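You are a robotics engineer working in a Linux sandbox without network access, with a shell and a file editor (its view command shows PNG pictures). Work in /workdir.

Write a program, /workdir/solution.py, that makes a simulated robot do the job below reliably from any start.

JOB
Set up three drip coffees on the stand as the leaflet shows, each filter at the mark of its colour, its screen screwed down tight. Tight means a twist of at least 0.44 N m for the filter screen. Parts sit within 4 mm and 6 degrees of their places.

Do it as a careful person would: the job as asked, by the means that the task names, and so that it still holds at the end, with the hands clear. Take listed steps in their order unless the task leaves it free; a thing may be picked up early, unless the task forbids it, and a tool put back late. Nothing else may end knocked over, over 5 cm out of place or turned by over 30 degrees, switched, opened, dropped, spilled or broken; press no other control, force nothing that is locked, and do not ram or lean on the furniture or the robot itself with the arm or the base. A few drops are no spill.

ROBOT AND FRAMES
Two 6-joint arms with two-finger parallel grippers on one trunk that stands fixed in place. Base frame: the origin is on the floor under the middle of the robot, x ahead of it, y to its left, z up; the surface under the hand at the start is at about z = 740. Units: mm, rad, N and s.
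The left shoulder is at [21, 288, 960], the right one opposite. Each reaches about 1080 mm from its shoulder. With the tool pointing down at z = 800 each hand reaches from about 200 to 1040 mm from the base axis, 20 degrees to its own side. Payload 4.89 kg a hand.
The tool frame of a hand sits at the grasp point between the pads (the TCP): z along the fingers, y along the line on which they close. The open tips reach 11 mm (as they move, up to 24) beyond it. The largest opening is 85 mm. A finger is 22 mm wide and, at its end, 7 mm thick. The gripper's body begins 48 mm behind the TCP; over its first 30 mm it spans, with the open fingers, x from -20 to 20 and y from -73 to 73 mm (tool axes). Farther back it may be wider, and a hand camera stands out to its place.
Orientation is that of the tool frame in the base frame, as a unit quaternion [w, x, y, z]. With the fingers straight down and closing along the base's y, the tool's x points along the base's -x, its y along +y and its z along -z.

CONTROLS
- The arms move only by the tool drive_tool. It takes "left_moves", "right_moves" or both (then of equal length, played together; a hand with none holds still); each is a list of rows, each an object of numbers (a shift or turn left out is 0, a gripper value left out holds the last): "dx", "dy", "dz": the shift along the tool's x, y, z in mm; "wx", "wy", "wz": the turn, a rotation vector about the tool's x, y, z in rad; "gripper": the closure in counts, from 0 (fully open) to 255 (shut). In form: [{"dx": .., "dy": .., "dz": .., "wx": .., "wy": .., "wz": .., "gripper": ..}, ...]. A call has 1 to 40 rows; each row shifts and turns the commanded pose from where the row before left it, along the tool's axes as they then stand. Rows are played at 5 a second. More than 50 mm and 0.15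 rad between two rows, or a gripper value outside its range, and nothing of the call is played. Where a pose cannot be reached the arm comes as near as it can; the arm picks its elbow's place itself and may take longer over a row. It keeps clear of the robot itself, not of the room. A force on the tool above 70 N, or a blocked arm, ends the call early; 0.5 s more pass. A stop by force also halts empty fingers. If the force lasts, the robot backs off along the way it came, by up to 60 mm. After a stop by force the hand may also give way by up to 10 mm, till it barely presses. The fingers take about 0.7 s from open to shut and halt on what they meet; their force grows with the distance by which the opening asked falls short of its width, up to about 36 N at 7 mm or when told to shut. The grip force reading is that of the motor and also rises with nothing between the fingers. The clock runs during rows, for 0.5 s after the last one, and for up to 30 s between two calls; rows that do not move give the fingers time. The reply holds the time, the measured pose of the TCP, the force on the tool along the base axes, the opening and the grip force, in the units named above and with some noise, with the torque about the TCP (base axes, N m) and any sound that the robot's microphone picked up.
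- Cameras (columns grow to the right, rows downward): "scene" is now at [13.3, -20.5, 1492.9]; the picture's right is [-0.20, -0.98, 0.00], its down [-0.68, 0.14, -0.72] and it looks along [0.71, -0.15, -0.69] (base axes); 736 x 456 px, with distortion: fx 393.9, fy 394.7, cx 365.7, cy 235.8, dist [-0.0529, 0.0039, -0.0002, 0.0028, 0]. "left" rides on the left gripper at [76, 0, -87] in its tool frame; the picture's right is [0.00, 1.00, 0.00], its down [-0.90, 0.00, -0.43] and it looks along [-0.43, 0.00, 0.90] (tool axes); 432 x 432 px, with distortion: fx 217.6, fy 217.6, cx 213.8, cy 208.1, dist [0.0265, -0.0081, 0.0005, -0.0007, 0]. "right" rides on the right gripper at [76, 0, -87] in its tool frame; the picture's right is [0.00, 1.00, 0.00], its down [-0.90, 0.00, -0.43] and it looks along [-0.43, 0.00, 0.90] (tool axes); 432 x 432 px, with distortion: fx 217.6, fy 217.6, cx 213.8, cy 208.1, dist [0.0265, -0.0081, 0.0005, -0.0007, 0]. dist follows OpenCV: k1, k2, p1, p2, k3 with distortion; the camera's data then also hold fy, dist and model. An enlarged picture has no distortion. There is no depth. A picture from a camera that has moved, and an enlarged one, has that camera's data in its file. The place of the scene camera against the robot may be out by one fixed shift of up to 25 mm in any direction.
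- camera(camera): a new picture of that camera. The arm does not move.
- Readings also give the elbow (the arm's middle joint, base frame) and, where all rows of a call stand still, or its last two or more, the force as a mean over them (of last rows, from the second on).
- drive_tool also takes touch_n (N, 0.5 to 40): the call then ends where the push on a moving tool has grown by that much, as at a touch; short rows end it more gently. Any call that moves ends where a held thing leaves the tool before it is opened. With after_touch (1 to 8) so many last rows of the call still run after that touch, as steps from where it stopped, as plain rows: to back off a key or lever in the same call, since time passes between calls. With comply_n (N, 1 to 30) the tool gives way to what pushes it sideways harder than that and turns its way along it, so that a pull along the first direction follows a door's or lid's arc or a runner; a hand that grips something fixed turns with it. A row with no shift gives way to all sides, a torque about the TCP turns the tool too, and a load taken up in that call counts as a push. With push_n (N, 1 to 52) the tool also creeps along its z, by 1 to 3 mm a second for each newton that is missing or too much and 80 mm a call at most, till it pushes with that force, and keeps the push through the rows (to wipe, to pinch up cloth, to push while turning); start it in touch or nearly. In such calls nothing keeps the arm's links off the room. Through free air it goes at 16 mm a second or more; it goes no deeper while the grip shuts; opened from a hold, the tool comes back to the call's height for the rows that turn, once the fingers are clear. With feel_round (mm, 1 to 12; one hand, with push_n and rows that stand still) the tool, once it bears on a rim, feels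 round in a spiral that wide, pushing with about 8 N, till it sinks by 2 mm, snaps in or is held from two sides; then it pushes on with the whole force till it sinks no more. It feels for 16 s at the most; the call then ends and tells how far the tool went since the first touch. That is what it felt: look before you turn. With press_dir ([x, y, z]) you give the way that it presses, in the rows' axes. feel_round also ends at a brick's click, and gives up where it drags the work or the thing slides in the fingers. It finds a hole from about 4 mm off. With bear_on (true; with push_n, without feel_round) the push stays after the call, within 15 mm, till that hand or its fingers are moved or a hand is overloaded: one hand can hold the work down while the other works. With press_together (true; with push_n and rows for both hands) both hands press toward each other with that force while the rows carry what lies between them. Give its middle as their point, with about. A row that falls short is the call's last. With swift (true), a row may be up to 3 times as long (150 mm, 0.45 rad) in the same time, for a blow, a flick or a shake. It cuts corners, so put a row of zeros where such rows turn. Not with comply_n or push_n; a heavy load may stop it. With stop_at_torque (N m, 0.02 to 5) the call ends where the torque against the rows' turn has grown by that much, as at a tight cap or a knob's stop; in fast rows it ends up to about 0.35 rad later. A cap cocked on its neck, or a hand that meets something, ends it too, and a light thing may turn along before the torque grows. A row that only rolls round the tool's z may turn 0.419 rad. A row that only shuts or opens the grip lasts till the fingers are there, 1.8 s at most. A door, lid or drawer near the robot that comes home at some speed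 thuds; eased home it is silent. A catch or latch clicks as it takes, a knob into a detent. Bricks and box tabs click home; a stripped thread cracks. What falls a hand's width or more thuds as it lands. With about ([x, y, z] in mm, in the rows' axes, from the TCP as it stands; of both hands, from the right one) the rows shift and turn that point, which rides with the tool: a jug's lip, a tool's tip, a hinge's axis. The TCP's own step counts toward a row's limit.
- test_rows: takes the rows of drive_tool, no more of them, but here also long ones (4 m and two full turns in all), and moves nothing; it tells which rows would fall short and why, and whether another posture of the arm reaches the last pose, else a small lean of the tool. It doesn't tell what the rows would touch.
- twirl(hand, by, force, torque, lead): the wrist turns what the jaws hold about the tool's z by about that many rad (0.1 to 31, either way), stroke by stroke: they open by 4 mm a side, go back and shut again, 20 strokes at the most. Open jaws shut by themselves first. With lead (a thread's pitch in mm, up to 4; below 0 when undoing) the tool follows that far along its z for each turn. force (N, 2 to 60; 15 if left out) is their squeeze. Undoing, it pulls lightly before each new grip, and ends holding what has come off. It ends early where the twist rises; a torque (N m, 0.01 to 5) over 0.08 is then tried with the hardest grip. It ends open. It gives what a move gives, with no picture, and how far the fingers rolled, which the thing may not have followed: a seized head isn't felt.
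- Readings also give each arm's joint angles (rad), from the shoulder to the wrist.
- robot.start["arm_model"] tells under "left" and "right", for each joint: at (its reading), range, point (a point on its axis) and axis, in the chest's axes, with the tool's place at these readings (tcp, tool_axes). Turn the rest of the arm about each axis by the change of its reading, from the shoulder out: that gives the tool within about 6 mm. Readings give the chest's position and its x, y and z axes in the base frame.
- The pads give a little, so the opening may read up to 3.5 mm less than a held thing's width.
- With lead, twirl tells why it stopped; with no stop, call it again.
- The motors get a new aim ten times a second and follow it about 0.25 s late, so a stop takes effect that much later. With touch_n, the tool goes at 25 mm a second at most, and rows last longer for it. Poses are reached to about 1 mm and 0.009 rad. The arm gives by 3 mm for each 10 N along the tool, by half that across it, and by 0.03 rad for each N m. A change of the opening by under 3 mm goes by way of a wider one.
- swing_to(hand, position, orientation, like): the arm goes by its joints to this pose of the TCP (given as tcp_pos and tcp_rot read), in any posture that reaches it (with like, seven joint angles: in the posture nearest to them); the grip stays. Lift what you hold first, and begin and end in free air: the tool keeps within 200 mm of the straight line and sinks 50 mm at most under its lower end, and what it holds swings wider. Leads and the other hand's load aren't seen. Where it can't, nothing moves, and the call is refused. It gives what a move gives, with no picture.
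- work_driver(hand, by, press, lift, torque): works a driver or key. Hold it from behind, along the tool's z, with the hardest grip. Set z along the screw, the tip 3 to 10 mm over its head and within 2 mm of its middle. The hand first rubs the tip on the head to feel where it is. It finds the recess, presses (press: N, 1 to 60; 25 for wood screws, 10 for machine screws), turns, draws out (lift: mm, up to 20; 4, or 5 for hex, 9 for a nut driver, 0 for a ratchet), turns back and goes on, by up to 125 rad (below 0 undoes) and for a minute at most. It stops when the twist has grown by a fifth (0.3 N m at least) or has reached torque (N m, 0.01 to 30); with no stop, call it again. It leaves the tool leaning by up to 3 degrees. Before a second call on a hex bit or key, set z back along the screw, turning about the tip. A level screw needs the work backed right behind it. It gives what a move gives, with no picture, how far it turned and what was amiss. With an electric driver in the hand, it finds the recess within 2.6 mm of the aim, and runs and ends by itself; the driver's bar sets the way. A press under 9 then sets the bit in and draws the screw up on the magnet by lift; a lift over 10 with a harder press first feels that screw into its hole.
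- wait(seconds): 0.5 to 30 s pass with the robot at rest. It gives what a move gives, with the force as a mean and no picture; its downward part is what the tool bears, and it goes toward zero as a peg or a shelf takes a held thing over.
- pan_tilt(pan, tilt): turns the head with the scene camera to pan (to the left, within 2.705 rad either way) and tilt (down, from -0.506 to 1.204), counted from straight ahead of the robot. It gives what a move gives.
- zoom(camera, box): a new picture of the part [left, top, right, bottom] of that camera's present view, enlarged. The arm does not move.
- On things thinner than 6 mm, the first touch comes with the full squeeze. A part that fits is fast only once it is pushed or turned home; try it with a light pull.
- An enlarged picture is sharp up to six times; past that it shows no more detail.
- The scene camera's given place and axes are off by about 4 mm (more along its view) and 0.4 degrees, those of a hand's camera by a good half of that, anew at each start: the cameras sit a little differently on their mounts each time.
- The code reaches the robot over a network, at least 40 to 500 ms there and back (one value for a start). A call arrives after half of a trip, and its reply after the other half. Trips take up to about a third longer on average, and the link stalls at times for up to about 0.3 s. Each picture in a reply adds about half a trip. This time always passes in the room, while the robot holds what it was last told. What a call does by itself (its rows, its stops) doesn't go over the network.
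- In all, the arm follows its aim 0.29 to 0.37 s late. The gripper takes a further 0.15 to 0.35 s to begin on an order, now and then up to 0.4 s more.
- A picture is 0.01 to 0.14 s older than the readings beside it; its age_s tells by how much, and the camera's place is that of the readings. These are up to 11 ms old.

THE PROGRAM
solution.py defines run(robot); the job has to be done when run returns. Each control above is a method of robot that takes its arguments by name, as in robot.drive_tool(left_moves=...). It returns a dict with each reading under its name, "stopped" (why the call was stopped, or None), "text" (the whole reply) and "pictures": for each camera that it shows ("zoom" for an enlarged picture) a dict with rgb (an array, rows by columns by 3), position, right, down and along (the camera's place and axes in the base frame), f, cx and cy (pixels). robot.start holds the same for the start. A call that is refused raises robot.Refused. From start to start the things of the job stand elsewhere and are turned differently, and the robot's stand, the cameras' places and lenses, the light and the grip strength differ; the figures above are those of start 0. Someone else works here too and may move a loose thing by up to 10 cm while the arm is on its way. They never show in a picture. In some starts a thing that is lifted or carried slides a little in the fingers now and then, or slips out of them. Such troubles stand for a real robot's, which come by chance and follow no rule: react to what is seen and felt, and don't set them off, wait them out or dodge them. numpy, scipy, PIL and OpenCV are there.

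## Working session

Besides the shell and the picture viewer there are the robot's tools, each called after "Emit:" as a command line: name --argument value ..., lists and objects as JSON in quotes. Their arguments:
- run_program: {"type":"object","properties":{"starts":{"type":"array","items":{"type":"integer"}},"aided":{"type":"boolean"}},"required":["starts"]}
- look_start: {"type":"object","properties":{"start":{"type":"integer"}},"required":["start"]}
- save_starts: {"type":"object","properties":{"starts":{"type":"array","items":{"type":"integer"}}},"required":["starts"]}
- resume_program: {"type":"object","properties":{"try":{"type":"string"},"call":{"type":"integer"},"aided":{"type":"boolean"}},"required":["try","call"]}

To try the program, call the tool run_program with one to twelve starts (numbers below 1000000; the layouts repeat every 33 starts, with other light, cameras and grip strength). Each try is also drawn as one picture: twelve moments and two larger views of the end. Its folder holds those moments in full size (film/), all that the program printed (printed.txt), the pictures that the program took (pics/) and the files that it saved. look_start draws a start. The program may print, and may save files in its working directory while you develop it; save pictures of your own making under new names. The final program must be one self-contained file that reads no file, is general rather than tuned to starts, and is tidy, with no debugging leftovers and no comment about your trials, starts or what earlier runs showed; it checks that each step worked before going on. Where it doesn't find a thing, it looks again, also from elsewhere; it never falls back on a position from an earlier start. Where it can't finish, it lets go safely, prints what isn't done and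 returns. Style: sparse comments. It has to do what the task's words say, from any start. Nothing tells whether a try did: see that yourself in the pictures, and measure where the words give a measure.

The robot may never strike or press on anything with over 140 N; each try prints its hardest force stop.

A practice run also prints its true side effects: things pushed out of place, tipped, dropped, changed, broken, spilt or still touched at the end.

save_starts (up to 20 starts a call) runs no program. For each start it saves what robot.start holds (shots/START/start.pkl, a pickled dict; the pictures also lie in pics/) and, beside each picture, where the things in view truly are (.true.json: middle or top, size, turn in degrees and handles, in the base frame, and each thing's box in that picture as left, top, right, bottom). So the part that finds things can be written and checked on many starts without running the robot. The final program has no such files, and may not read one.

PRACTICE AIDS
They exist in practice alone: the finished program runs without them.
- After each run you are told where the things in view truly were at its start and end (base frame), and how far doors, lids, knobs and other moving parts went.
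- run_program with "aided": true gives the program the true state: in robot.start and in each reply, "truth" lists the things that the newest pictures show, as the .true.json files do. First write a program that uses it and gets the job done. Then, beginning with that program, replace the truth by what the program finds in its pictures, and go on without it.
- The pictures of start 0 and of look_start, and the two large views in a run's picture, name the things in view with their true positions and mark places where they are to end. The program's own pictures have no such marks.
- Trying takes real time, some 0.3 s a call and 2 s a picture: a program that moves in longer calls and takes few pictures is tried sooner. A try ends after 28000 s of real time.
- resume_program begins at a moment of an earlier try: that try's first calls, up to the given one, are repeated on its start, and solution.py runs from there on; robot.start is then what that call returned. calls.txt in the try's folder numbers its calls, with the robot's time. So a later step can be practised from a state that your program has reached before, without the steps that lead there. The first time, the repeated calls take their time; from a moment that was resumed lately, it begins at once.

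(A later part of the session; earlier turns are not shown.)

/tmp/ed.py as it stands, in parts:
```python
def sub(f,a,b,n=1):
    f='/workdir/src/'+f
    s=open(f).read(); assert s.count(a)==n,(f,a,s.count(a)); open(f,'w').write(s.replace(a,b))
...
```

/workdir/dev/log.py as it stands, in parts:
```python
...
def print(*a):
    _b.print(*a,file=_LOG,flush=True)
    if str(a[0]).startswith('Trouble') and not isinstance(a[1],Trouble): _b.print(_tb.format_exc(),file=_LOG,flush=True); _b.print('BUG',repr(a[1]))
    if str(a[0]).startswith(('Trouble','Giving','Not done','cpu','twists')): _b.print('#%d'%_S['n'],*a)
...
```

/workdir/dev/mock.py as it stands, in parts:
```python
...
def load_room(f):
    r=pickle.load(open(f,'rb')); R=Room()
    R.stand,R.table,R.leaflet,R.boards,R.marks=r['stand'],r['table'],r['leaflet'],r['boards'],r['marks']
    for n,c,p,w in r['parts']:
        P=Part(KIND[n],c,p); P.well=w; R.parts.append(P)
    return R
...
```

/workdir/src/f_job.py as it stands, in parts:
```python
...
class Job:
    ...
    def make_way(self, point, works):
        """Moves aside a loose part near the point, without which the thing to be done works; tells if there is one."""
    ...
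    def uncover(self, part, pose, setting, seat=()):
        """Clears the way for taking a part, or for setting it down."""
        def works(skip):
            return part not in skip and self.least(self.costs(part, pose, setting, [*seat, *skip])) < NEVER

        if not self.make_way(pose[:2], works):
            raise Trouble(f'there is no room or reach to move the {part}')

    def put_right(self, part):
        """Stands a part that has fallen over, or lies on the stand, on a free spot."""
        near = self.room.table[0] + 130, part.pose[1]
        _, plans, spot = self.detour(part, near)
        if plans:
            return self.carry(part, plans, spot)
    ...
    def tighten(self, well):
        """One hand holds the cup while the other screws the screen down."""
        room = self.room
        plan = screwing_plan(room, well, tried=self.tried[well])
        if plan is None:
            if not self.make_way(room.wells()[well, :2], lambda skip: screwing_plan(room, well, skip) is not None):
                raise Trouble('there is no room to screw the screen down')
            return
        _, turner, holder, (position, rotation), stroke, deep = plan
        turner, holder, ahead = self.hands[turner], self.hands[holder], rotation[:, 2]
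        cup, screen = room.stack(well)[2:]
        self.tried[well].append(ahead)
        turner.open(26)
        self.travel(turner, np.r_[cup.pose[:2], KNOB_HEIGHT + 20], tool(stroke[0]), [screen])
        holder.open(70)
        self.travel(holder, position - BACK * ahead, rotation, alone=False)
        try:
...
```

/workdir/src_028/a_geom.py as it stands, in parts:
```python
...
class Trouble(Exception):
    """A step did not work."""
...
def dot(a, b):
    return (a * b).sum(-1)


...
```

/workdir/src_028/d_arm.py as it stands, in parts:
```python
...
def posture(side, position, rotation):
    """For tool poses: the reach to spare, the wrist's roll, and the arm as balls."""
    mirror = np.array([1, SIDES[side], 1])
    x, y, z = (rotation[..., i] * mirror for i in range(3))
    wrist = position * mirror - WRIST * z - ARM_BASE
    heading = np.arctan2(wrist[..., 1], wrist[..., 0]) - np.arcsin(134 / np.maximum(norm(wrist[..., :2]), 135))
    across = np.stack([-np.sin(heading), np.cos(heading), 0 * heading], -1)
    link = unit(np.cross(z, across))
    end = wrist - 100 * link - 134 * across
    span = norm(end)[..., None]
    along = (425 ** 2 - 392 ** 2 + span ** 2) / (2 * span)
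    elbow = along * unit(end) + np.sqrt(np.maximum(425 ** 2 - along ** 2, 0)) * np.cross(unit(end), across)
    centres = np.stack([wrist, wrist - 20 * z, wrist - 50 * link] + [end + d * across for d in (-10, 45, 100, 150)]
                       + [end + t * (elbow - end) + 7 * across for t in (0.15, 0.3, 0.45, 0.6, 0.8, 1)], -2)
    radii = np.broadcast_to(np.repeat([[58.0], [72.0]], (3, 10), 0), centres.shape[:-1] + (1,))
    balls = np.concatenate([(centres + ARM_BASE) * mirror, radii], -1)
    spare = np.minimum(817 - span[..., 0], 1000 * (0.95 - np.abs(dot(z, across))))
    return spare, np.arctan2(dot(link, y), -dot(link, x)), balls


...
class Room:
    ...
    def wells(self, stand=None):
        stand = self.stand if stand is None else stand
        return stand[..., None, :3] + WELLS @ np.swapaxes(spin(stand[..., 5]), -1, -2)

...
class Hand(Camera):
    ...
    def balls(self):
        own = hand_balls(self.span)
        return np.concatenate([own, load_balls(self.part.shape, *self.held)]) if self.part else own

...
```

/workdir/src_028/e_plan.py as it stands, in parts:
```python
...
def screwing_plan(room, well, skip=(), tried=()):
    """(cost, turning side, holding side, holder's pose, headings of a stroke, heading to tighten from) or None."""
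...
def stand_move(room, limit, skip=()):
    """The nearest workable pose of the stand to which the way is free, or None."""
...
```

```bash
cd /workdir && export OMP_NUM_THREADS=1 OPENBLAS_NUM_THREADS=1 && python - <<'E'
import sys; sys.path.insert(0,'/tmp')
from ed import *
sub('d_arm.py',"""    spare = np.minimum(817 - span[..., 0], 1000 * (0.95 - np.abs(dot(z, across))))
""","""    sideways = dot(z, across)
    spare = np.minimum(817 - span[..., 0], 1000 * np.minimum(0.95 - sideways, 0.82 + sideways))
""")
sub('d_arm.py','''    """For tool poses: the reach to spare, the wrist's roll, and the arm as balls."""''',
 '''    """For tool poses: the reach to spare (also before the hand meets its arm), the wrist's roll, the arm as balls."""''')
sub('f_job.py',"""        plan = screwing_plan(room, well, tried=self.tried[well])
        if plan is None:
            if not self.make_way(room.wells()[well, :2], lambda skip: screwing_plan(room, well, skip) is not None):
                raise Trouble('there is no room to screw the screen down')
            return
""","""
        def works(skip):
            other = screwing_plan(room, well, skip, self.tried[well])
            return other is not None and (plan is None or other[0] < plan[0] - 15)

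        plan = screwing_plan(room, well, (), self.tried[well])
        if (plan is None or plan[0] > 50) and self.make_way(room.wells()[well, :2], works):
            return
        if plan is None:
            raise Trouble('there is no room to screw the screen down')
""")
E
./build.sh; cat dev/mock.py | head -60; (python dev/sim.py runs/028_*/room.pkl > /tmp/s1.txt 2>&1 &  python dev/sim.py runs/026_*/room.pkl > /tmp/s2.txt 2>&1 ; wait); grep -v '^Well . is set' /tmp/s1.txt /tmp/s2.txt | cut -c1-260
```

```text
"""Kinematic mock: checks the planner on true layouts without the simulator."""
import sys,pickle,json,time,glob
sys.path.insert(0,'/workdir')
import numpy as np
src=''.join(open(f).read() for f in sorted(glob.glob('/workdir/src/[a-y]_*.py')))
exec(compile(src,'sol','exec'))
KIND={'glass':GLASS,'saucer':SAUCER,'cup':CUP,'screen':SCREEN,'lid':LID}
def load_room(f):
    r=pickle.load(open(f,'rb')); R=Room()
    R.stand,R.table,R.leaflet,R.boards,R.marks=r['stand'],r['table'],r['leaflet'],r['boards'],r['marks']
    for n,c,p,w in r['parts']:
        P=Part(KIND[n],c,p); P.well=w; R.parts.append(P)
    return R
class Bot:
    Refused=RuntimeError
    def __init__(s):
        s.start=pickle.load(open('/workdir/shots/3/start.pkl','rb')); s.rows=0; s.calls=0
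        s.p={k:PARKED[k].copy() for k in SIDES}; s.R={k:tool(np.pi) for k in SIDES}
        s.start.update(s.rd())
    def rd(s):
        d={'stopped':None,'t':s.rows*.2+s.calls*.9}
        for k in SIDES:
            d[k+'_tcp_pos']=s.p[k].tolist(); d[k+'_tcp_rot']=np.roll(Rotation.from_matrix(s.R[k]).as_quat(),1).tolist(); d[k+'_wrist_torque']=[0,0,0]
        return d
    def drive_tool(s,**kw):
        s.calls+=1
        for k in SIDES:
            for r in kw.get(k+'_moves',[]):
                d=np.array([r.get(a,0) for a in('dx','dy','dz')],float); w=np.array([r.get(a,0) for a in('wx','wy','wz')],float)
                assert norm(d)<=50 and (norm(w)<=.15 or (norm(w[:2])==0 and norm(w)<=.419)),r
                s.p[k]=s.p[k]+s.R[k]@d; s.R[k]=s.R[k]@turn(w); s.rows+=1
                sp,ro,_=posture(k,s.p[k],s.R[k])
                if sp<-0.5: print('   !! out of reach',k,np.round(s.p[k]),round(float(sp),1))
        return s.rd()
/tmp/s1.txt:028_start31 8s cpu, robot 523 s gl:7 gl:5 gl:6 sa:6 sa:5 sa:4 cu:5 cu:4 cu:4 sc:5 T:12 sc:4 T:11 sc:5 T:11 li:5 li:4 li:4
/tmp/s1.txt:028_start53 10s cpu, robot 600 s bring_stand (-30,0,-360) gl:7 gl:6 gl:10 sa:8 sa:4 sa:5 cu:5 cu:5 cu:4 sc:5 T:-1 make_way li*:3 T:14 sc:4 T:12 sc:4 T:12 li:5 li:4 li:4
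/tmp/s1.txt:028_start54 9s cpu, robot 545 s gl:8 gl:5 gl:4 sa:7 sa:6 sa:9 cu:6 cu:4 cu:3 sc:5 T:12 sc:4 T:11 sc:4 T:11 li:5 li:4 li:4
/tmp/s1.txt:028_start55 10s cpu, robot 548 s gl:9 gl:4 gl:4 sa:8 sa:5 sa:7 cu:4 cu:4 cu:9 sc:4 T:12 sc:4 T:13 sc:4 T:-1 make_way li*:3 T:12 li:4 li:4 li:7
/tmp/s1.txt:028_start56 10s cpu, robot 567 s gl:6 gl:5 gl:5 sa:7 sa:5 sa:4 cu:5 cu:3 cu:8 sc:5 T:15 sc:4 T:12 sc:4 T:-1 make_way li*:3 T:11 li:7 li:5 li:4
/tmp/s1.txt:028_start57 7s cpu, robot 561 s gl:8 gl:8 gl:3 sa:6 sa:6 sa:7 cu:4 cu:4 cu:3 sc:5 T:15 sc:3 T:12 sc:4 T:10 li:5 li:5 li:3
/tmp/s1.txt:028_start58 8s cpu, robot 541 s gl:8 gl:4 gl:12 sa:6 sa:4 sa:8 cu:4 cu:4 cu:6 sc:4 T:12 sc:4 T:11 sc:4 T:12 li:6 li:4 li:4
/tmp/s1.txt:028_start59 28s cpu, robot 562 s bring_stand (-90,-50,27) gl:6 gl:6 gl:4 sa:9 sa:6 sa:5 cu:9 cu:4 cu:3 sc:4 T:15 sc:4 T:13 sc:4 T:10 li:5 li:8 li:3
/tmp/s1.txt:028_start60 9s cpu, robot 522 s gl:7 gl:6 gl:6 sa:4 sa:4 sa:7 cu:5 cu:6 cu:4 sc:4 T:12 sc:4 T:15 sc:4 T:-1 make_way li*:3 T:12 li:4 li:4 li:4
/tmp/s1.txt:028_start61 8s cpu, robot 538 s bring_stand (-10,0,-360) gl:10 gl:4 gl:3 sa:6 sa:5 sa:7 cu:4 cu:3 cu:8 sc:4 T:11 sc:4 T:11 sc:4 T:15 li:4 li:4 li:4
/tmp/s1.txt:028_start62 10s cpu, robot 632 s bring_stand (-30,0,-360) gl:8 gl:5 gl:4 sa:11 sa:5 sa:4 cu:5 cu:4 cu:5 sc:5 T:-1 make_way li*:4 T:14 sc:4 T:12 sc:4 T:-1 make_way li*:3 T:12 li:7 li:5 li:5
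/tmp/s1.txt:028_start63 8s cpu, robot 545 s gl:7 gl:4 gl:15 sa:7 sa:5 sa:4 cu:5 cu:4 cu:6 sc:5 T:16 sc:4 T:12 sc:4 T:-1 make_way li*:3 T:11 li:5 li:4 li:4
/tmp/s2.txt:026_start34 9s cpu, robot 542 s bring_stand (-40,-10,9) gl:4 gl:5 gl:8 sa:4 sa:5 sa:6 cu:5 cu:8 cu:7 sc:5 T:14 sc:4 T:11 sc:4 T:11 li:5 li:4 li:3
/tmp/s2.txt:026_start36 9s cpu, robot 570 s gl:6 gl:7 gl:6 sa:8 sa:6 sa:5 cu:5 cu:4 cu:5 sc:5 T:16 sc:4 T:16 sc:4 T:-1 make_way li*:3 T:11 li:7 li:5 li:4
/tmp/s2.txt:026_start37 8s cpu, robot 528 s gl:8 gl:4 gl:6 sa:7 sa:6 sa:6 cu:5 cu:4 cu:3 sc:4 T:12 sc:4 T:11 sc:4 T:12 li:4 li:7 li:3
/tmp/s2.txt:026_start38 25s cpu, robot 550 s bring_stand (-10,-40,-315) gl:7 gl:5 gl:6 sa:8 sa:6 sa:4 cu:4 cu:4 cu:3 sc:4 T:15 sc:4 T:13 sc:4 T:10 li:4 li:3 li:7
/tmp/s2.txt:026_start39 10s cpu, robot 589 s gl:6 gl:4 gl:4 sa:8 sa:6 sa:5 cu:5 cu:4 cu:4 sc:5 T:12 sc:4 T:-1 make_way li*:3 T:11 sc:4 T:11 li:5 li:4 li:4
/tmp/s2.txt:026_start41 8s cpu, robot 536 s gl:7 gl:4 gl:9 sa:6 sa:4 sa:4 cu:4 cu:4 cu:6 sc:4 T:12 sc:4 T:11 sc:4 T:12 li:4 li:4 li:4
/tmp/s2.txt:   !! out of reach right [ 864.  -69. 1009.] -3.1
/tmp/s2.txt:026_start45 7s cpu, robot 568 s bring_stand (-20,0,-351) gl:7 gl:6 gl:10 sa:9 sa:4 sa:4 cu:4 cu:8 cu:6 sc:5 T:13 sc:4 T:13 sc:4 T:13 li:5 li:5 li:4
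/tmp/s2.txt:026_start47 7s cpu, robot 515 s gl:7 gl:6 gl:5 sa:5 sa:4 sa:7 cu:5 cu:5 cu:3 sc:4 T:12 sc:4 T:12 sc:4 T:12 li:4 li:4 li:3
/tmp/s2.txt:026_start48 9s cpu, robot 567 s gl:8 gl:5 gl:4 sa:8 sa:4 sa:4 cu:5 cu:4 cu:11 sc:5 T:12 sc:4 T:11 sc:4 T:-1 make_way li*:3 T:11 li:5 li:4 li:4
/tmp/s2.txt:026_start50 8s cpu, robot 532 s gl:7 gl:6 gl:10 sa:12 sa:6 sa:5 cu:6 cu:3 cu:6 sc:4 T:12 sc:4 T:13 sc:4 T:15 li:4 li:4 li:4
/tmp/s2.txt:026_start51 8s cpu, robot 574 s bring_stand (-20,0,-351) gl:8 gl:4 gl:15 sa:5 sa:4 sa:6 cu:5 cu:5 cu:6 sc:5 T:13 sc:4 T:13 sc:4 T:17 li:5 li:5 li:4
/tmp/s2.txt:026_start52 8s cpu, robot 550 s gl:7 gl:7 gl:7 sa:4 sa:6 sa:7 cu:6 cu:4 cu:4 sc:5 T:12 sc:4 T:11 sc:4 T:11 li:5 li:4 li:4
```

```bash
cd /workdir && export OMP_NUM_THREADS=1 OPENBLAS_NUM_THREADS=1 && (python dev/sim.py runs/024_*/room.pkl > /tmp/s1.txt 2>&1 &  python dev/sim.py runs/025_*/room.pkl > /tmp/s2.txt 2>&1 ; wait); grep -hv '^Well . is set' /tmp/s1.txt /tmp/s2.txt | cut -c1-260; grep -n -i -m8 'stand' runs/028_start59/printed.txt | cut -c1-200
```

```text
024_start0 10s cpu, robot 549 s bring_stand (-20,10,9) gl:9 gl:6 gl:5 sa:6 sa:3 sa:4 cu:6 cu:9 cu:5 sc:4 T:14 sc:4 T:11 sc:3 T:10 li:6 li:4 li:3
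024_start1 15s cpu, robot 550 s bring_stand (-50,-0,9) gl:4 gl:5 gl:8 sa:4 sa:5 sa:6 cu:5 cu:8 cu:7 sc:5 T:13 sc:4 T:11 sc:3 T:10 li:5 li:4 li:3
024_start10 14s cpu, robot 572 s bring_stand (-80,-40,-9) gl:6 gl:4 gl:4 sa:7 sa:4 sa:6 cu:7 cu:4 cu:7 sc:5 T:14 sc:4 T:12 sc:5 T:10 li:5 li:3 li:4
   !! out of reach right [ 863.  -68. 1009.] -3.2
024_start12 8s cpu, robot 570 s bring_stand (-20,0,-351) gl:7 gl:6 gl:9 sa:8 sa:4 sa:4 cu:4 cu:8 cu:6 sc:5 T:13 sc:5 T:13 sc:4 T:13 li:5 li:5 li:4
024_start14 7s cpu, robot 501 s gl:7 gl:6 gl:5 sa:5 sa:4 sa:7 cu:5 cu:5 cu:3 sc:4 T:12 sc:4 T:12 sc:4 T:12 li:4 li:4 li:3
024_start15 9s cpu, robot 573 s gl:7 gl:5 gl:4 sa:8 sa:4 sa:4 cu:5 cu:4 cu:11 sc:5 T:12 sc:4 T:11 sc:4 T:-1 make_way li*:3 T:11 li:5 li:4 li:4
024_start16 9s cpu, robot 581 s bring_stand (-30,0,-351) gl:7 gl:6 gl:8 sa:9 sa:4 sa:5 cu:5 cu:5 cu:5 sc:5 T:-1 make_way li*:4 T:13 sc:4 T:13 sc:4 T:13 li:5 li:4 li:4
024_start17 8s cpu, robot 542 s gl:8 gl:6 gl:10 sa:12 sa:5 sa:5 cu:6 cu:4 cu:6 sc:4 T:12 sc:4 T:13 sc:4 T:15 li:5 li:4 li:4
024_start18 34s cpu, robot 593 s bring_stand make_way li*:4 (0,0,0) bring_stand (-30,0,-360) gl:7 gl:4 gl:15 sa:6 sa:5 sa:4 cu:5 cu:5 cu:6 sc:5 T:14 sc:4 T:12 sc:4 T:12 li:5 li:4 li:4
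024_start19 9s cpu, robot 559 s gl:7 gl:7 gl:7 sa:4 sa:6 sa:7 cu:6 cu:4 cu:4 sc:5 T:12 sc:4 T:11 sc:4 T:11 li:5 li:4 li:4
024_start2 10s cpu, robot 578 s bring_stand (-10,0,0) gl:11 gl:5 gl:4 sa:11 sa:4 sa:6 cu:4 cu:3 cu:9 sc:4 T:11 sc:4 T:11 sc:4 T:14 li:4 li:3 li:6
024_start7 8s cpu, robot 588 s bring_stand (-30,0,0) gl:8 gl:5 gl:4 sa:8 sa:4 sa:7 cu:4 cu:7 cu:7 sc:5 T:14 sc:4 T:12 sc:5 T:12 li:5 li:4 li:4
025_start11 9s cpu, robot 574 s gl:7 gl:8 gl:4 sa:8 sa:5 sa:6 cu:6 cu:4 cu:3 sc:4 T:12 sc:4 T:12 sc:4 T:-1 make_way li*:3 T:12 li:5 li:4 li:3
025_start13 17s cpu, robot 548 s bring_stand (-10,0,-342) gl:6 gl:4 gl:7 sa:7 sa:3 sa:4 cu:4 cu:4 cu:3 sc:4 T:14 sc:4 T:12 sc:3 T:10 li:4 li:4 li:8
   !! out of reach right [832.  24. 962.] -1.2
025_start3 7s cpu, robot 547 s gl:6 gl:7 gl:6 sa:8 sa:6 sa:5 cu:4 cu:4 cu:5 sc:5 T:15 sc:4 T:15 sc:4 T:12 li:5 li:4 li:4
025_start33 9s cpu, robot 555 s bring_stand (-10,10,9) gl:10 gl:6 gl:5 sa:6 sa:3 sa:4 cu:6 cu:9 cu:5 sc:4 T:15 sc:4 T:11 sc:3 T:10 li:6 li:4 li:3
025_start35 9s cpu, robot 568 s bring_stand (-10,0,-360) gl:11 gl:5 gl:4 sa:11 sa:4 sa:6 cu:4 cu:3 cu:9 sc:4 T:11 sc:4 T:11 sc:4 T:15 li:4 li:3 li:6
025_start4 7s cpu, robot 521 s gl:8 gl:4 gl:6 sa:7 sa:6 sa:6 cu:5 cu:4 cu:3 sc:4 T:12 sc:4 T:11 sc:4 T:12 li:4 li:7 li:3
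025_start40 8s cpu, robot 582 s bring_stand (-30,0,0) gl:8 gl:5 gl:4 sa:7 sa:4 sa:9 cu:4 cu:7 cu:7 sc:5 T:14 sc:4 T:12 sc:5 T:12 li:5 li:4 li:4
025_start43 19s cpu, robot 570 s bring_stand (-80,-40,-9) gl:6 gl:4 gl:4 sa:7 sa:4 sa:6 cu:7 cu:4 cu:7 sc:5 T:14 sc:4 T:12 sc:5 T:10 li:5 li:3 li:4
025_start5 23s cpu, robot 562 s bring_stand (0,-60,-315) gl:7 gl:6 gl:5 sa:8 sa:7 sa:4 cu:4 cu:4 cu:3 sc:4 T:15 sc:4 T:12 sc:4 T:10 li:5 li:3 li:7
025_start6 9s cpu, robot 593 s gl:6 gl:4 gl:4 sa:8 sa:6 sa:5 cu:5 cu:4 cu:4 sc:5 T:12 sc:4 T:-1 make_way li*:3 T:11 sc:4 T:11 li:5 li:4 li:4
025_start8 8s cpu, robot 538 s gl:7 gl:4 gl:9 sa:6 sa:4 sa:4 cu:4 cu:4 cu:6 sc:4 T:12 sc:4 T:11 sc:4 T:12 li:4 li:4 li:4
025_start9 10s cpu, robot 601 s bring_stand (-30,0,-360) gl:7 gl:7 gl:6 sa:8 sa:5 sa:4 cu:5 cu:4 cu:5 sc:5 T:14 sc:4 T:12 sc:4 T:-1 make_way li*:4 T:12 li:5 li:4 li:4
```

```bash
cd /workdir && export OMP_NUM_THREADS=1 OPENBLAS_NUM_THREADS=1 && cat > /tmp/sm.py <<'E'
import sys; sys.path.insert(0,'/workdir/dev')
from mock import *
for f in sys.argv[1:]:
    R=load_room(f); print(f,np.round(R.stand[:2]),round(np.degrees(R.stand[5])))
    for lim in (15,17,19,22,26):
        g=stand_move(R,lim); 
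        print('  ',lim,None if g is None else (np.round((g-R.stand)[:2]),round(np.degrees((g-R.stand)[5]))),flush=True)
E
python /tmp/sm.py runs/028_start59/room.pkl > /tmp/a.txt & python /tmp/sm.py runs/026_start38/room.pkl > /tmp/b.txt; wait; cat /tmp/a.txt /tmp/b.txt
```

```text
runs/028_start59/room.pkl [873. -48.] 156
   15 (array([-90., -50.]), 27)
   17 (array([-80., -60.]), 27)
   19 (array([-80., -60.]), 27)
   22 (array([-70., -60.]), 18)
   26 (array([-70., -50.]), 18)
runs/026_start38/room.pkl [795. -75.] 137
   15 (array([-10., -40.]), 45)
   17 (array([  0., -30.]), 45)
   19 (array([  0., -30.]), 45)
   22 (array([  0., -10.]), 27)
   26 (array([0., 0.]), 27)
```

```bash
cd /workdir && ls runs/025_start43 runs/028_start59; grep -il 'side' runs/025_start43/*.txt runs/025_start43/*.json 2>/dev/null; tail -15 runs/025_start43/printed.txt | cut -c1-220; cat dev/off.py; cat dev/log.py
```

```text
runs/025_start43:
calls.txt
film
film.png
log.txt
pics
printed.txt
room.pkl
room1.pkl
room2.pkl
room3.pkl
room4.pkl
room5.pkl
room6.pkl
room7.pkl
solution.py

runs/028_start59:
calls.txt
film
film.png
log.txt
pics
printed.txt
room.pkl
room1.pkl
room2.pkl
room3.pkl
room4.pkl
room5.pkl
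room6.pkl
solution.py
#603 Trouble: the gold lid slipped out
#672 Trouble: a lid is missing
#710 Trouble: a lid is missing
#748 Trouble: a lid is missing
#786 Trouble: a lid is missing
#823 Trouble: a lid is missing
#862 Trouble: a lid is missing
#904 Trouble: a lid is missing
#904 Giving up.
#905 Not done at well 2: lid
#905 twists {0: 0.61, 1: 0.62, 2: 0.58}
#905 cpu 568 s, real 3728 s, robot 2401 s, peak 284 MB
"""Offsets of each part from its well's axis, true and as estimated."""
import sys,re,glob; import numpy as np
np.set_printoptions(suppress=True,precision=1,linewidth=220,floatmode='fixed',sign=' ')
vec=lambda s:np.array([float(x) for x in s.split()])
rows=[];est=[]
for f in sys.argv[1:]:
    W={}; well=None
    for l in open(f):
        m=re.search(r'PLACE (.*?) \[(.*)\] (\w+) head',l)
        if m: carried=m[1].split()[-1]; well=m[3]
        if 'REVIEW' in l or 'PICK' in l: well=None
        if well in(None,'None'): continue
        m=re.search(r'#\d+ stand \[(.*?)\] truth d=\[(.*?)\]',l)
        if m:
            s=vec(m[1]); d=vec(m[2]); x=(int(well)-1)*94; W.setdefault(well,{})['sd']=d[:2]
        m=re.match(r'\s+#(\d+) refine STANDING (.*?) (-?\d\.\d\d) \[(.*?)\] moved \[(.*?)\] tilt (\S+) truth d=\[(.*?)\]',l)
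        if m:
            n=m[2].split()[-1]; e=vec(m[4])[:2]; key=n if n==carried else n+'@'+carried
            W[well][key]=(e,e-vec(m[7])[:2])
            if key=='glass': W[well]['axis']=e-vec(m[5])[:2]
    for w,D in sorted(W.items()):
        K=['glass','saucer','cup','cup@lid','lid']
        if all(k in D for k in K):
            t=np.array([D[k][1]-(D['axis']-D['sd']) for k in K]); e=np.array([D[k][0]-D['axis'] for k in K]); rows.append(t); est.append(e)
            print(f.split('/')[1],w,'true',*t,'|',np.linalg.norm(t,axis=1))
R=np.array(rows); print('rms true',np.sqrt((R**2).sum(-1).mean(0)),'max',np.linalg.norm(R,axis=-1).max(0),'steps',np.sqrt((np.diff(R,axis=1)**2).sum(-1).mean(0)))
R=np.array(est); print('rms est',np.sqrt((R**2).sum(-1).mean(0)),'max',np.linalg.norm(R,axis=-1).max(0),'steps',np.sqrt((np.diff(R,axis=1)**2).sum(-1).mean(0)))


# ---- dev logging
import time as _t, pickle as _pk, traceback as _tb, sys as _sys
_T0=_t.time()
import builtins as _b
_LOG=open('log.txt','w')
_S={'n':0,'t':0}
def print(*a):
    _b.print(*a,file=_LOG,flush=True)
    if str(a[0]).startswith('Trouble') and not isinstance(a[1],Trouble): _b.print(_tb.format_exc(),file=_LOG,flush=True); _b.print('BUG',repr(a[1]))
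    if str(a[0]).startswith(('Trouble','Giving','Not done','cpu','twists')): _b.print('#%d'%_S['n'],*a)
def _now(): return '%5.0f/%4.0f #%d'%(_S['t'],_t.time()-_T0,_S['n'])
_TRUTH={}
def _near(name,p):
    T=[t for t in _TRUTH.get('last') or [] if name in t['name']]
    if not T or p is None: return ''
    t=min(T,key=lambda t:norm(np.array(t['centre'])-p[:3]))
    return 'truth d=%s tilt %s'%(np.round(p[:3]-t['centre'],1),t['tilt'])
class _Spy:
    def __init__(s,robot): s._r=robot; s.start=robot.start; s.Refused=robot.Refused
    def __getattr__(s,name):
        def call(**kw):
            r=getattr(s._r,name)(**kw); _S['n']+=1; _S['t']=r.get('t',_S['t'])
            if r.get('truth'): _TRUTH['last']=r['truth']; _TRUTH['n']=_S['n']
            if name=='drive_tool':
                ex=[l for l in r['text'].split('\n') if not l.startswith(('t:','left','right','chest','head','stopped'))]
                ex=[l for l in ex if not l.startswith(('hardest press','stops so far'))]
                if ex: print('    #%d'%_S['n'],str(ex)[:260])
                if r['stopped'] and 'as much as was asked' not in r['stopped']: print('    #%d STOP'%_S['n'],r['stopped'][:160])
            return r
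        return call
def _wrap(cls,name,before=None,after=None):
    f=getattr(cls,name) if cls else globals()[name]
    def g(*a,**k):
        if before: before(*a,**k)
        r=f(*a,**k)
        if after: after(r,*a,**k)
        return r
    if cls: setattr(cls,name,staticmethod(g) if isinstance(cls.__dict__.get(name),staticmethod) else g)
    else: globals()[name]=g
_r=lambda v,n=1:np.round(v,n)+0
_SP=lambda s:[k for k in('STANDING','LOOSE','LEVEL') if globals()[k] is s][0]
_wrap(None,'refine',after=lambda r,P,part,pose,spread:print('  #%d refine'%_S['n'],_SP(spread),part,'%.2f'%r[0],_r(r[1][:3]),'moved',_r(r[1][:3]-pose[:3]),'tilt %.1f'%np.degrees(norm(r[1][3:5])),_near(part.shape.name,r[1])))
_wrap(Job,'locate',after=lambda r,j,c,kind,pose:print('  #%d locate'%_S['n'],c.name,kind[0].name,kind[1],'from',_r(pose[:3],0),'%.2f'%r[0],r[1] is not None and (_r(r[1][:3]).tolist(),'tilt %.0f'%np.degrees(norm(r[1][3:]))),_near(kind[0].name,r[1])))
_wrap(Job,'seated',after=lambda r,*a:r or print('  NOT SEATED'))
_wrap(Hand,'swing_home',after=lambda r,h:print('  SWING',h.side,h.read('tcp_pos'),h.read('joint angles'),h.readings['stopped']))
_wrap(None,'find_held',after=lambda r,P,part,pose,*a:print('  #%d refine HELD'%_S['n'],part,'%.2f'%r[0],_r(r[1][:3]),'moved',_r(r[1][:3]-pose[:3]),'tilt %.1f'%np.degrees(norm(r[1][3:5])),_near(part.shape.name,r[1])))
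_wrap(Job,'inspect',after=lambda r,h:print('    held',_r(h.held[0]),_r(np.degrees(h.held[1])),'open',h.read('opening')))
_wrap(Job,'pick',before=lambda j,h,part,g,hd:print(_now(),'PICK',part,_r(part.pose[:3],0),h.side,'head %.0f lean %.0f'%(np.degrees(hd),np.degrees(g.lean)),'broad'*bool(g.broad)),after=lambda r,*a:r or print('  replan'))
_wrap(Job,'place',before=lambda j,h,hd,goal,well=None:print(_now(),'PLACE',h.part,_r(goal[:3]),well,'head %.0f'%np.degrees(hd)))
_wrap(Job,'carry',before=lambda j,part,plans,goal,well=None:print(_now(),'carry',part,'cost %.1f'%plans[0][0],well))
_wrap(Job,'tighten',before=lambda j,w:print(_now(),'TIGHTEN',w),after=lambda r,j,w:print('  twist',j.twists))
_wrap(Job,'bring_stand',before=lambda j:print(_now(),'BRING',_r(j.room.stand,2)))
_wrap(None,'stand_move',after=lambda r,room,limit,skip=():print('  stand_move',limit,None if r is None else _r(r-room.stand,2),[str(p) for p in skip]))
for _n in ('make_way','put_right','set_aside','search','review','leave'): _wrap(Job,_n,before=lambda j,*a,_n=_n:print(_now(),_n.upper()))
_wrap(Job,'sight_stand',after=lambda r,j,*a:print('  #%d stand'%_S['n'],_r(j.room.stand,2),_near('stand',j.room.stand)))
_wrap(Hand,'feel',after=lambda r,h,p,*a,**k:print('    #%d feel'%_S['n'],h.side,r,'short',_r(h.position-p),'F',h.read('ft_force')))
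_wrap(Hand,'close',after=lambda r,h,w:print('    close',h.side,w,r,h.read('opening')))
_wrap(Hand,'aim',after=lambda r,h,point,target,way=None:print('    aim',_r((target-h.position-h.rotation@point)[:2],2)))
def _room(r,j):
    R=j.room; print(_now(),'stand',_r(R.stand[[0,1,5]],2),R.marks,'table',_r(R.table[[0,1,5]],2),'leaflet',_r(R.leaflet[[0,1,5]],2).tolist(),'boards',[_r(b[[0,1,5]],2).tolist() for b in R.boards],'missing',[(s.name,c) for s,c in j.missing()],'mount',_r(j.head.mount[:3]))
    print('  truth',[(t['name'],t['centre'],t['tilt']) for t in _TRUTH.get('last') or [] if t['tilt']>12 or t['centre'][2]<700])
    if j.begun: print('  loose',[(str(p),_r(p.pose[:3],0).tolist(),round(np.degrees(norm(p.pose[3:])))) for p in R.loose()])
_wrap(Job,'survey',after=_room)
_wrap(None,'calibrate',after=lambda r,pictures,stand:print('  mount',_r(r[0][:3],2),_r(np.degrees(r[0][3:]),2),'stand',_r(r[1][:2],2),_r(np.degrees(r[1][5]),2),len(pictures),_near('stand',r[1])))
def _dump(r,j):
    _room(r,j); R=j.room; _S['d']=_S.get('d',-1)+1
    _pk.dump(dict(stand=R.stand,table=R.table,leaflet=R.leaflet,boards=R.boards,marks=R.marks,parts=[(p.shape.name,p.colour,p.pose,p.well) for p in R.parts],mounts={s:h.mount for s,h in j.hands.items()},head=j.head.mount),open('room%s.pkl'%(_S['d'] or ''),'wb'))
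_wrap(Job,'look_round',after=_dump)
def _sp(p,room,*a,**k):
    if p and _sys._getframe(2).f_code.co_name=='tighten': print('  screwing',round(p[0],1),p[1],'holder z',_r(p[3][1][:,2],2),_r(np.degrees(p[4]),0),round(np.degrees(p[5])))
_wrap(None,'screwing_plan',after=_sp)
def _yaws(h):
    return [(t['name'][-3:],t['yaw']) for t in _TRUTH.get('last') or [] if t['name'][-3:] in('een','cup') and norm(np.array(t['centre'][:2])-h.position[:2])<15],_TRUTH.get('n')
def _tw(r,h,rows,**o):
    if 'stop_at_torque' in o or _sys._getframe(2).f_code.co_name=='wrench': print('    #%d tw'%_S['n'],bool(r),h.read('wrist_torque')[2],h.readings[('left' if h.side=='right' else 'right')+'_wrist_torque'][2],h.read('ft_force'),h.read('tcp_pos'),h.read('opening'),'hd %.0f'%np.degrees(np.arctan2(h.rotation[1,0],h.rotation[0,0])),_yaws(h))
_wrap(Hand,'drive',after=_tw)
_wrap(Job,'report',after=lambda r,j:print('twists',[_r(np.array(v),2).tolist() for v in j.twists]))
_run=run
def run(robot):
    import resource
    _run(_Spy(robot))
    print('cpu %.0f s, real %.0f s, robot %.0f s, peak %.0f MB'%(_t.process_time(),_t.time()-_T0,_S['t'],resource.getrusage(0).ru_maxrss/1e3))
def _stk(j,w):
    a=j.room.wells()[w,:2]
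    return [(t['name'][-3:],_r(np.array(t['centre'][:2])-a).tolist(),t['centre'][2],t['tilt']) for t in _TRUTH.get('last') or [] if norm(np.array(t['centre'][:2])-a)<12 and 'stand' not in t['name']],_TRUTH.get('n')
_wrap(Job,'recentre',before=lambda j,h,w,hd:print(_now(),'CENTRE',w,_stk(j,w)),after=lambda r,j,h,w,hd:print('  centred',_stk(j,w)))
```

```bash
cd /workdir && python dev/off.py runs/028_*/log.txt | cut -c1-200; echo; python dev/off.py runs/026_*/log.txt | tail -2; sed -n 1,160p src/b_shapes.py | sed -n 60,160p
```

```text
028_start31 0 true [ 0.1  0.0] [ 1.1  0.0] [ 2.1  1.0] [ 1.1  1.0] [ 0.1  1.0] | [ 0.1  1.1  2.3  1.5  1.0]
028_start31 1 true [ 1.0  0.0] [ 0.0  0.0] [ 2.0  1.0] [ 0.0  1.0] [ 0.0  2.0] | [ 1.0  0.0  2.2  1.0  2.0]
028_start31 2 true [-0.1  0.0] [-0.1 -1.0] [-0.1 -2.0] [-0.1  1.0] [ 0.9  1.0] | [ 0.1  1.0  2.0  1.0  1.3]
028_start53 0 true [-1.3  1.0] [-2.3  1.0] [-2.3  3.0] [-1.3 -1.0] [-2.3  0.0] | [ 1.6  2.5  3.8  1.6  2.3]
028_start53 1 true [ 0.9  1.0] [-0.1  1.0] [ 0.9  1.0] [-0.1  0.0] [-0.1 -2.0] | [ 1.3  1.0  1.3  0.1  2.0]
028_start53 2 true [-0.1 -0.1] [-1.1  0.9] [-1.1  1.9] [-1.1 -1.1] [-1.1 -2.1] | [ 0.1  1.4  2.2  1.6  2.4]
028_start54 0 true [-0.3  0.0] [-0.3  1.0] [-0.3  2.0] [-0.3  0.0] [-0.3  0.0] | [ 0.3  1.0  2.0  0.3  0.3]
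028_start54 1 true [ 0.1  0.1] [ 0.1 -0.9] [ 1.1 -0.9] [ 0.1  0.1] [ 1.1  1.1] | [ 0.1  0.9  1.4  0.1  1.6]
028_start54 2 true [ 0.2 -1.0] [ 0.2 -2.0] [ 1.2 -3.0] [ 0.2 -0.0] [ 0.2 -0.0] | [ 1.0  2.0  3.2  0.2  0.2]
028_start55 0 true [-0.2  0.9] [ 0.8  0.9] [ 0.8  0.9] [ 0.8  0.9] [ 0.8  0.9] | [ 0.9  1.2  1.2  1.2  1.2]
028_start55 1 true [ 1.0  1.0] [ 1.0  1.0] [ 1.0  1.0] [ 0.0  0.0] [ 1.0  1.0] | [ 1.4  1.4  1.4  0.0  1.4]
028_start55 2 true [ 1.5  0.0] [ 1.5  0.0] [ 1.5  1.0] [ 0.5  0.0] [ 1.5  0.0] | [ 1.5  1.5  1.8  0.5  1.5]
028_start56 0 true [ 1.3  0.0] [ 1.3 -1.0] [ 2.3  1.0] [ 0.3  1.0] [ 1.3  1.0] | [ 1.3  1.6  2.5  1.0  1.6]
028_start56 1 true [ 1.0  0.0] [ 0.0 -1.0] [ 0.0 -1.0] [ 1.0  1.0] [ 2.0  0.0] | [ 1.0  1.0  1.0  1.4  2.0]
028_start56 2 true [-0.2  0.0] [ 0.8 -1.0] [ 2.8  1.0] [ 0.8  0.0] [-0.2  0.0] | [ 0.2  1.3  3.0  0.8  0.2]
028_start57 0 true [ 0.7  0.7] [ 0.7  1.7] [ 1.7  0.7] [-0.3  2.7] [ 0.7  4.7] | [ 1.0  1.8  1.8  2.7  4.8]
028_start57 1 true [-0.5 -0.0] [-1.5  1.0] [ 0.5 -0.0] [ 0.5  2.0] [ 1.5  2.0] | [ 0.5  1.8  0.5  2.1  2.5]
028_start57 2 true [ 0.2  0.8] [-0.8  1.8] [ 0.2  0.8] [ 0.2  1.8] [ 0.2  1.8] | [ 0.8  2.0  0.8  1.8  1.8]
028_start58 0 true [-1.2  0.0] [-1.2  1.0] [-0.2  2.0] [-0.2  0.0] [ 0.8 -1.0] | [ 1.2  1.6  2.0  0.2  1.3]
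028_start58 1 true [-1.0 -0.0] [ 0.0 -0.0] [ 1.0 -1.0] [ 0.0 -0.0] [-1.0 -0.0] | [ 1.0  0.0  1.4  0.0  1.0]
028_start58 2 true [ 0.6 -0.1] [ 1.6 -0.1] [ 1.6 -0.1] [-1.4 -0.1] [-1.4 -0.1] | [ 0.6  1.6  1.6  1.4  1.4]
028_start60 0 true [ 0.2  0.0] [ 0.2  0.0] [-0.8  2.0] [-0.8  1.0] [-0.8  1.0] | [ 0.2  0.2  2.2  1.3  1.3]
028_start60 1 true [-1.1  1.0] [-2.1  0.0] [-2.1  1.0] [-1.1 -1.0] [-1.1 -1.0] | [ 1.5  2.1  2.3  1.5  1.5]
028_start60 2 true [ 0.1 -1.0] [-0.9  0.0] [ 0.1  1.0] [-0.9  1.0] [ 0.1  1.0] | [ 1.0  0.9  1.0  1.3  1.0]
028_start61 0 true [-1.0  0.0] [-1.0  1.0] [ 1.0  2.0] [-1.0 -1.0] [-2.0 -1.0] | [ 1.0  1.4  2.2  1.4  2.2]
028_start61 1 true [ 0.0 -0.1] [-1.0 -0.1] [-1.0  0.9] [-1.0 -0.1] [-1.0  0.9] | [ 0.1  1.0  1.3  1.0  1.3]
028_start61 2 true [-1.5 -1.1] [ 0.5 -1.1] [ 0.5 -2.1] [-1.5 -0.1] [ 0.5  0.9] | [ 1.9  1.2  2.2  1.5  1.0]
028_start62 0 true [-0.9 -1.1] [-0.9 -0.1] [ 1.1 -0.1] [-0.9  0.9] [ 0.1  0.9] | [ 1.4  0.9  1.1  1.3  0.9]
028_start62 1 true [ 0.0  1.0] [ 0.0  0.0] [ 1.0 -1.0] [-1.0  1.0] [-1.0  2.0] | [ 1.0  0.0  1.4  1.4  2.2]
028_start62 2 true [-0.9  0.0] [ 0.1  1.0] [ 0.1  2.0] [-0.9  0.0] [ 0.1  2.0] | [ 0.9  1.0  2.0  0.9  2.0]
028_start63 0 true [-0.2  1.0] [-1.2  1.0] [-0.2  2.0] [-0.2  1.0] [-1.2  1.0] | [ 1.0  1.6  2.0  1.0  1.6]
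028_start63 1 true [ 0.0 -0.9] [-1.0  0.1] [-1.0  1.1] [ 0.0  1.1] [-1.0  2.1] | [ 0.9  1.0  1.5  1.1  2.3]
028_start63 2 true [ 0.3  0.0] [-0.7  0.0] [-1.7  0.0] [ 0.3  1.0] [ 1.3  0.0] | [ 0.3  0.7  1.7  1.0  1.3]
rms true [ 1.0  1.3  2.0  1.2  1.8] max [ 1.9  2.5  3.8  2.7  4.8] steps [ 1.1  1.5  2.2  1.2]
rms est [ 0.8  1.2  1.8  1.1  1.4] max [ 1.6  2.7  3.9  2.3  3.6] steps [ 1.1  1.2  2.0  1.0]

rms true [ 0.9  1.1  1.5  1.6  1.5] max [ 1.5  2.1  2.6  3.2  3.0] steps [ 1.2  1.6  1.7  1.6]
rms est [ 0.7  0.8  1.1  1.7  1.3] max [ 1.5  1.6  2.6  3.6  3.5] steps [ 0.9  1.2  1.5  1.3]

    def depth(self, tilt):
        """How far its lowest point lies under its middle."""
        return max(r * np.sin(tilt) + (self.height / 2 - z) * np.cos(tilt) for r, *ends in self.blocks for z in ends)

    def unrest(self, tilt):
        """From 0 to 1, how far a tilt is from one at which it lies still."""
        return ramp(np.abs(tilt - self.rests).min(), 0.25, 0.5)

    def in_sight(self, points, eye):
        rays = points[:, None] + unit(eye - points)[:, None] * np.arange(1, 90, 0.8)[:, None]
        r = np.clip(4 * norm(rays[..., :2]) + 0.5, 0, self.section.shape[1] - 1).astype(int)
        z = np.clip(4 * rays[..., 2] + 8.5, 0, self.section.shape[0] - 1).astype(int)
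        return ~self.section[z, r].any(1)

    @lru_cache(maxsize=None)
    def outline(self, elevation, distance):
        """What an eye in the part's x-z plane sees of it, about the part's middle."""
        middle = UP * self.height / 2
        eye = middle + distance * np.array([np.cos(elevation), 0, np.sin(elevation)])
        spacing = 3 if distance < 500 else 5
        creases = {tuple(end) for face in self.faces for end in face[:2] if end[0] > 2.5}
        edges = [circle_edge(r, z, spacing) for r, z in sorted(creases)]
        spots = []
        for a, b, paint in self.faces:
            out, up = unit(b - a)[::-1] * (1, -1)
            cosine = (a[0] - up * (eye[2] - a[1]) / out) / max(eye[0], 1e-3) if out > 0.1 else 1
            if abs(cosine) < 1 and norm(b - a) > 4:
                for sine in np.sqrt(1 - cosine ** 2) * np.array([-1, 1]):
                    edges += line_edges([(r * cosine, r * sine, z) for r, z in (a, b)],
                                        0.6 * spacing / max(np.cos(elevation), 0.1))
            for r, _, z in line_edges([(a[0], 0, a[1]), (b[0], 0, b[1])], 8)[0][0]:
                points = ring(r, z, max(3, int(r * min(norm(b - a), 8) / 14)))
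                facing = dot(out * unit(points * (1, 1, 0)) + up * UP, unit(eye - points)) > 0.25
                if paint:
                    spots.append((points[facing], np.full(facing.sum(), PAINTS.index(paint))))
        (points, tangents), (spots, paints) = join(edges), join(spots)
        seen, shown = self.in_sight(points, eye), self.in_sight(spots, eye)
        return points[seen] - middle, tangents[seen], spots[shown] - middle, paints[shown]

    def views(self, eye, poses):
        axis, to_eye = axis_of(poses), eye - poses[:, :3]
        side = unit(np.cross(axis, to_eye) + 1e-6)
        frames = np.stack([np.cross(side, axis), side, axis], -1)
        elevation = np.round(np.arcsin(np.clip(dot(axis, unit(to_eye)), -1, 1)) / 0.05)
        keys = elevation + 1j * np.round(8 * np.log(norm(to_eye)))
        for key in np.unique(keys):
            group = np.flatnonzero(keys == key)
            yield group, frames[group], self.outline(0.05 * key.real, np.exp(key.imag / 8))

    @staticmethod
    def moved(poses, steps):
        return pose_of(poses[..., :3] + steps[..., :3], apply(turn(steps[..., 3:]), axis_of(poses)))

    @staticmethod
    def offset(poses, origin):
        return np.concatenate([(poses - origin)[..., :3], swing_vector(axis_of(origin), axis_of(poses))], -1)


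# After each profile: the part as a pile of (radius, bottom, top), and the tilts at which it lies still.
GLASS = Lathe('glass', [(0, 8, 'milk'), (21.4, 8, 'milk'), (22, 22, 'milk'), (0, 22, None)],
              [(28, 0, 72)], (0, 87, 180), shell=[(24, 0, None), (28, 72, None), (25, 72, None)])
SAUCER = Lathe('saucer', [(r, z, 'tint') for r, z in (
    (0, 0), (24, 0), (24, 7), (40, 7), (40, 19), (37.7, 19), (37.7, 10), (31.2, 10), (31.2, 16), (29.3, 16),
    (29.3, 10), (0, 10))], [(24, 0, 7), (40, 7, 19)], (0, 180))
CUP = Lathe('cup', [(0, 0, 'tint'), (28, 0, 'tint'), (28, 50, 'tint'), (25, 50, 'tint'), (25, 18, 'dark'),
                    (0, 18, None)], [(28, 0, 50)], (0, 90, 180))
SCREEN = Lathe('screen', [(r, z, 'steel') for r, z in (
    (0, 0), (23.25, 0), (23.25, 2), (5, 2), (5, 15), (3.8, 15), (3.8, 30), (7.8, 30), (7.8, 42), (0, 42))],
    [(23, 0, 3), (8, 3, 42)], (0, 111))
LID = Lathe('lid', [(r, z, 'tint') for r, z in (
    (0, 0), (24, 0), (24, 6), (29.5, 6), (29.5, 8), (24, 8), (24, 19), (20, 22))]
    + [(9, 22, 'dark'), (9, 36, 'dark'), (0, 36, None)], [(29.5, 0, 8), (24, 8, 22), (9, 22, 36)], (0, 126))
CUP_WITH_SCREEN = Lathe('cup', CUP.profile[:4] + [(25, 18, None)] + [(r, z + 18, p) for r, z, p in SCREEN.profile[1:]],
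                        CUP.blocks, (0,))
TINTED = (SAUCER, CUP, LID)
STEPS = (GLASS, SAUCER, CUP, SCREEN, LID)
# Height of each part's foot in the stack; the screen's is where it meets the thread.
SEATS = {GLASS: TABLE + 12, SAUCER: TABLE + 77, CUP: TABLE + 87, SCREEN: TABLE + 110, LID: TABLE + 131}
THREAD = 5.0

WELLS = grid([-94.0, 0.0, 94.0], [8.0], [12.0])
MARKS = [grid(x + np.array([-15, 0, 15]), [-40], [12]) for x in WELLS[:, 0]]
STAND = Rigid(line_edges(rectangle(0, 0, 270, 110, 12), 10)
              + [circle_edge(25.7, 0, 5, well) for well in WELLS]
              + [edge for x in WELLS[:, 0] for edge in line_edges(rectangle(x, -40, 50, 18, 12), 6)],
              [('wood', grid([-128, -47, 47, 128], [-20, 15, 45], [12])), ('tint', np.concatenate(MARKS))])
BOARD = Rigid([edge for depth, z in ((318, 6), (330, 6)) for edge in line_edges(rectangle(0, 0, 250, depth, z), 12)
               if abs(edge[1][0, 0]) > 0.5]
              + [edge for x, z in ((125, 4), (-125, 4), (-125, -4))
                 for edge in line_edges([(x, -159, z), (x, 159, z)], 12)],
              [('bamboo', grid([-115, -60, 60, 115], np.linspace(-145, 145, 6), [4])),
               ('steel', grid([-145, 145], np.linspace(-145, 145, 6), [-4]))])
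LEAFLET = Rigid(line_edges([(0, -213, 0), (0, 213, 0), (150, 213, 265), (150, -213, 265), (0, -213, 0)], 12),
                [('paper', [(150 * t, y, 265 * t) for t in (0.05, 0.5, 0.92) for y in range(-190, 191, 76)])])
TABLE_TOP = Rigid(line_edges([(600, 600, 0), (50, 600, 0)], 15) + line_edges([(0, 550, 0), (0, -550, 0)], 15)
                  + line_edges([(50, -600, 0), (600, -600, 0)], 15),
                  [('steel', grid([15, 200, 400], [-575, 575], [0]))])
```

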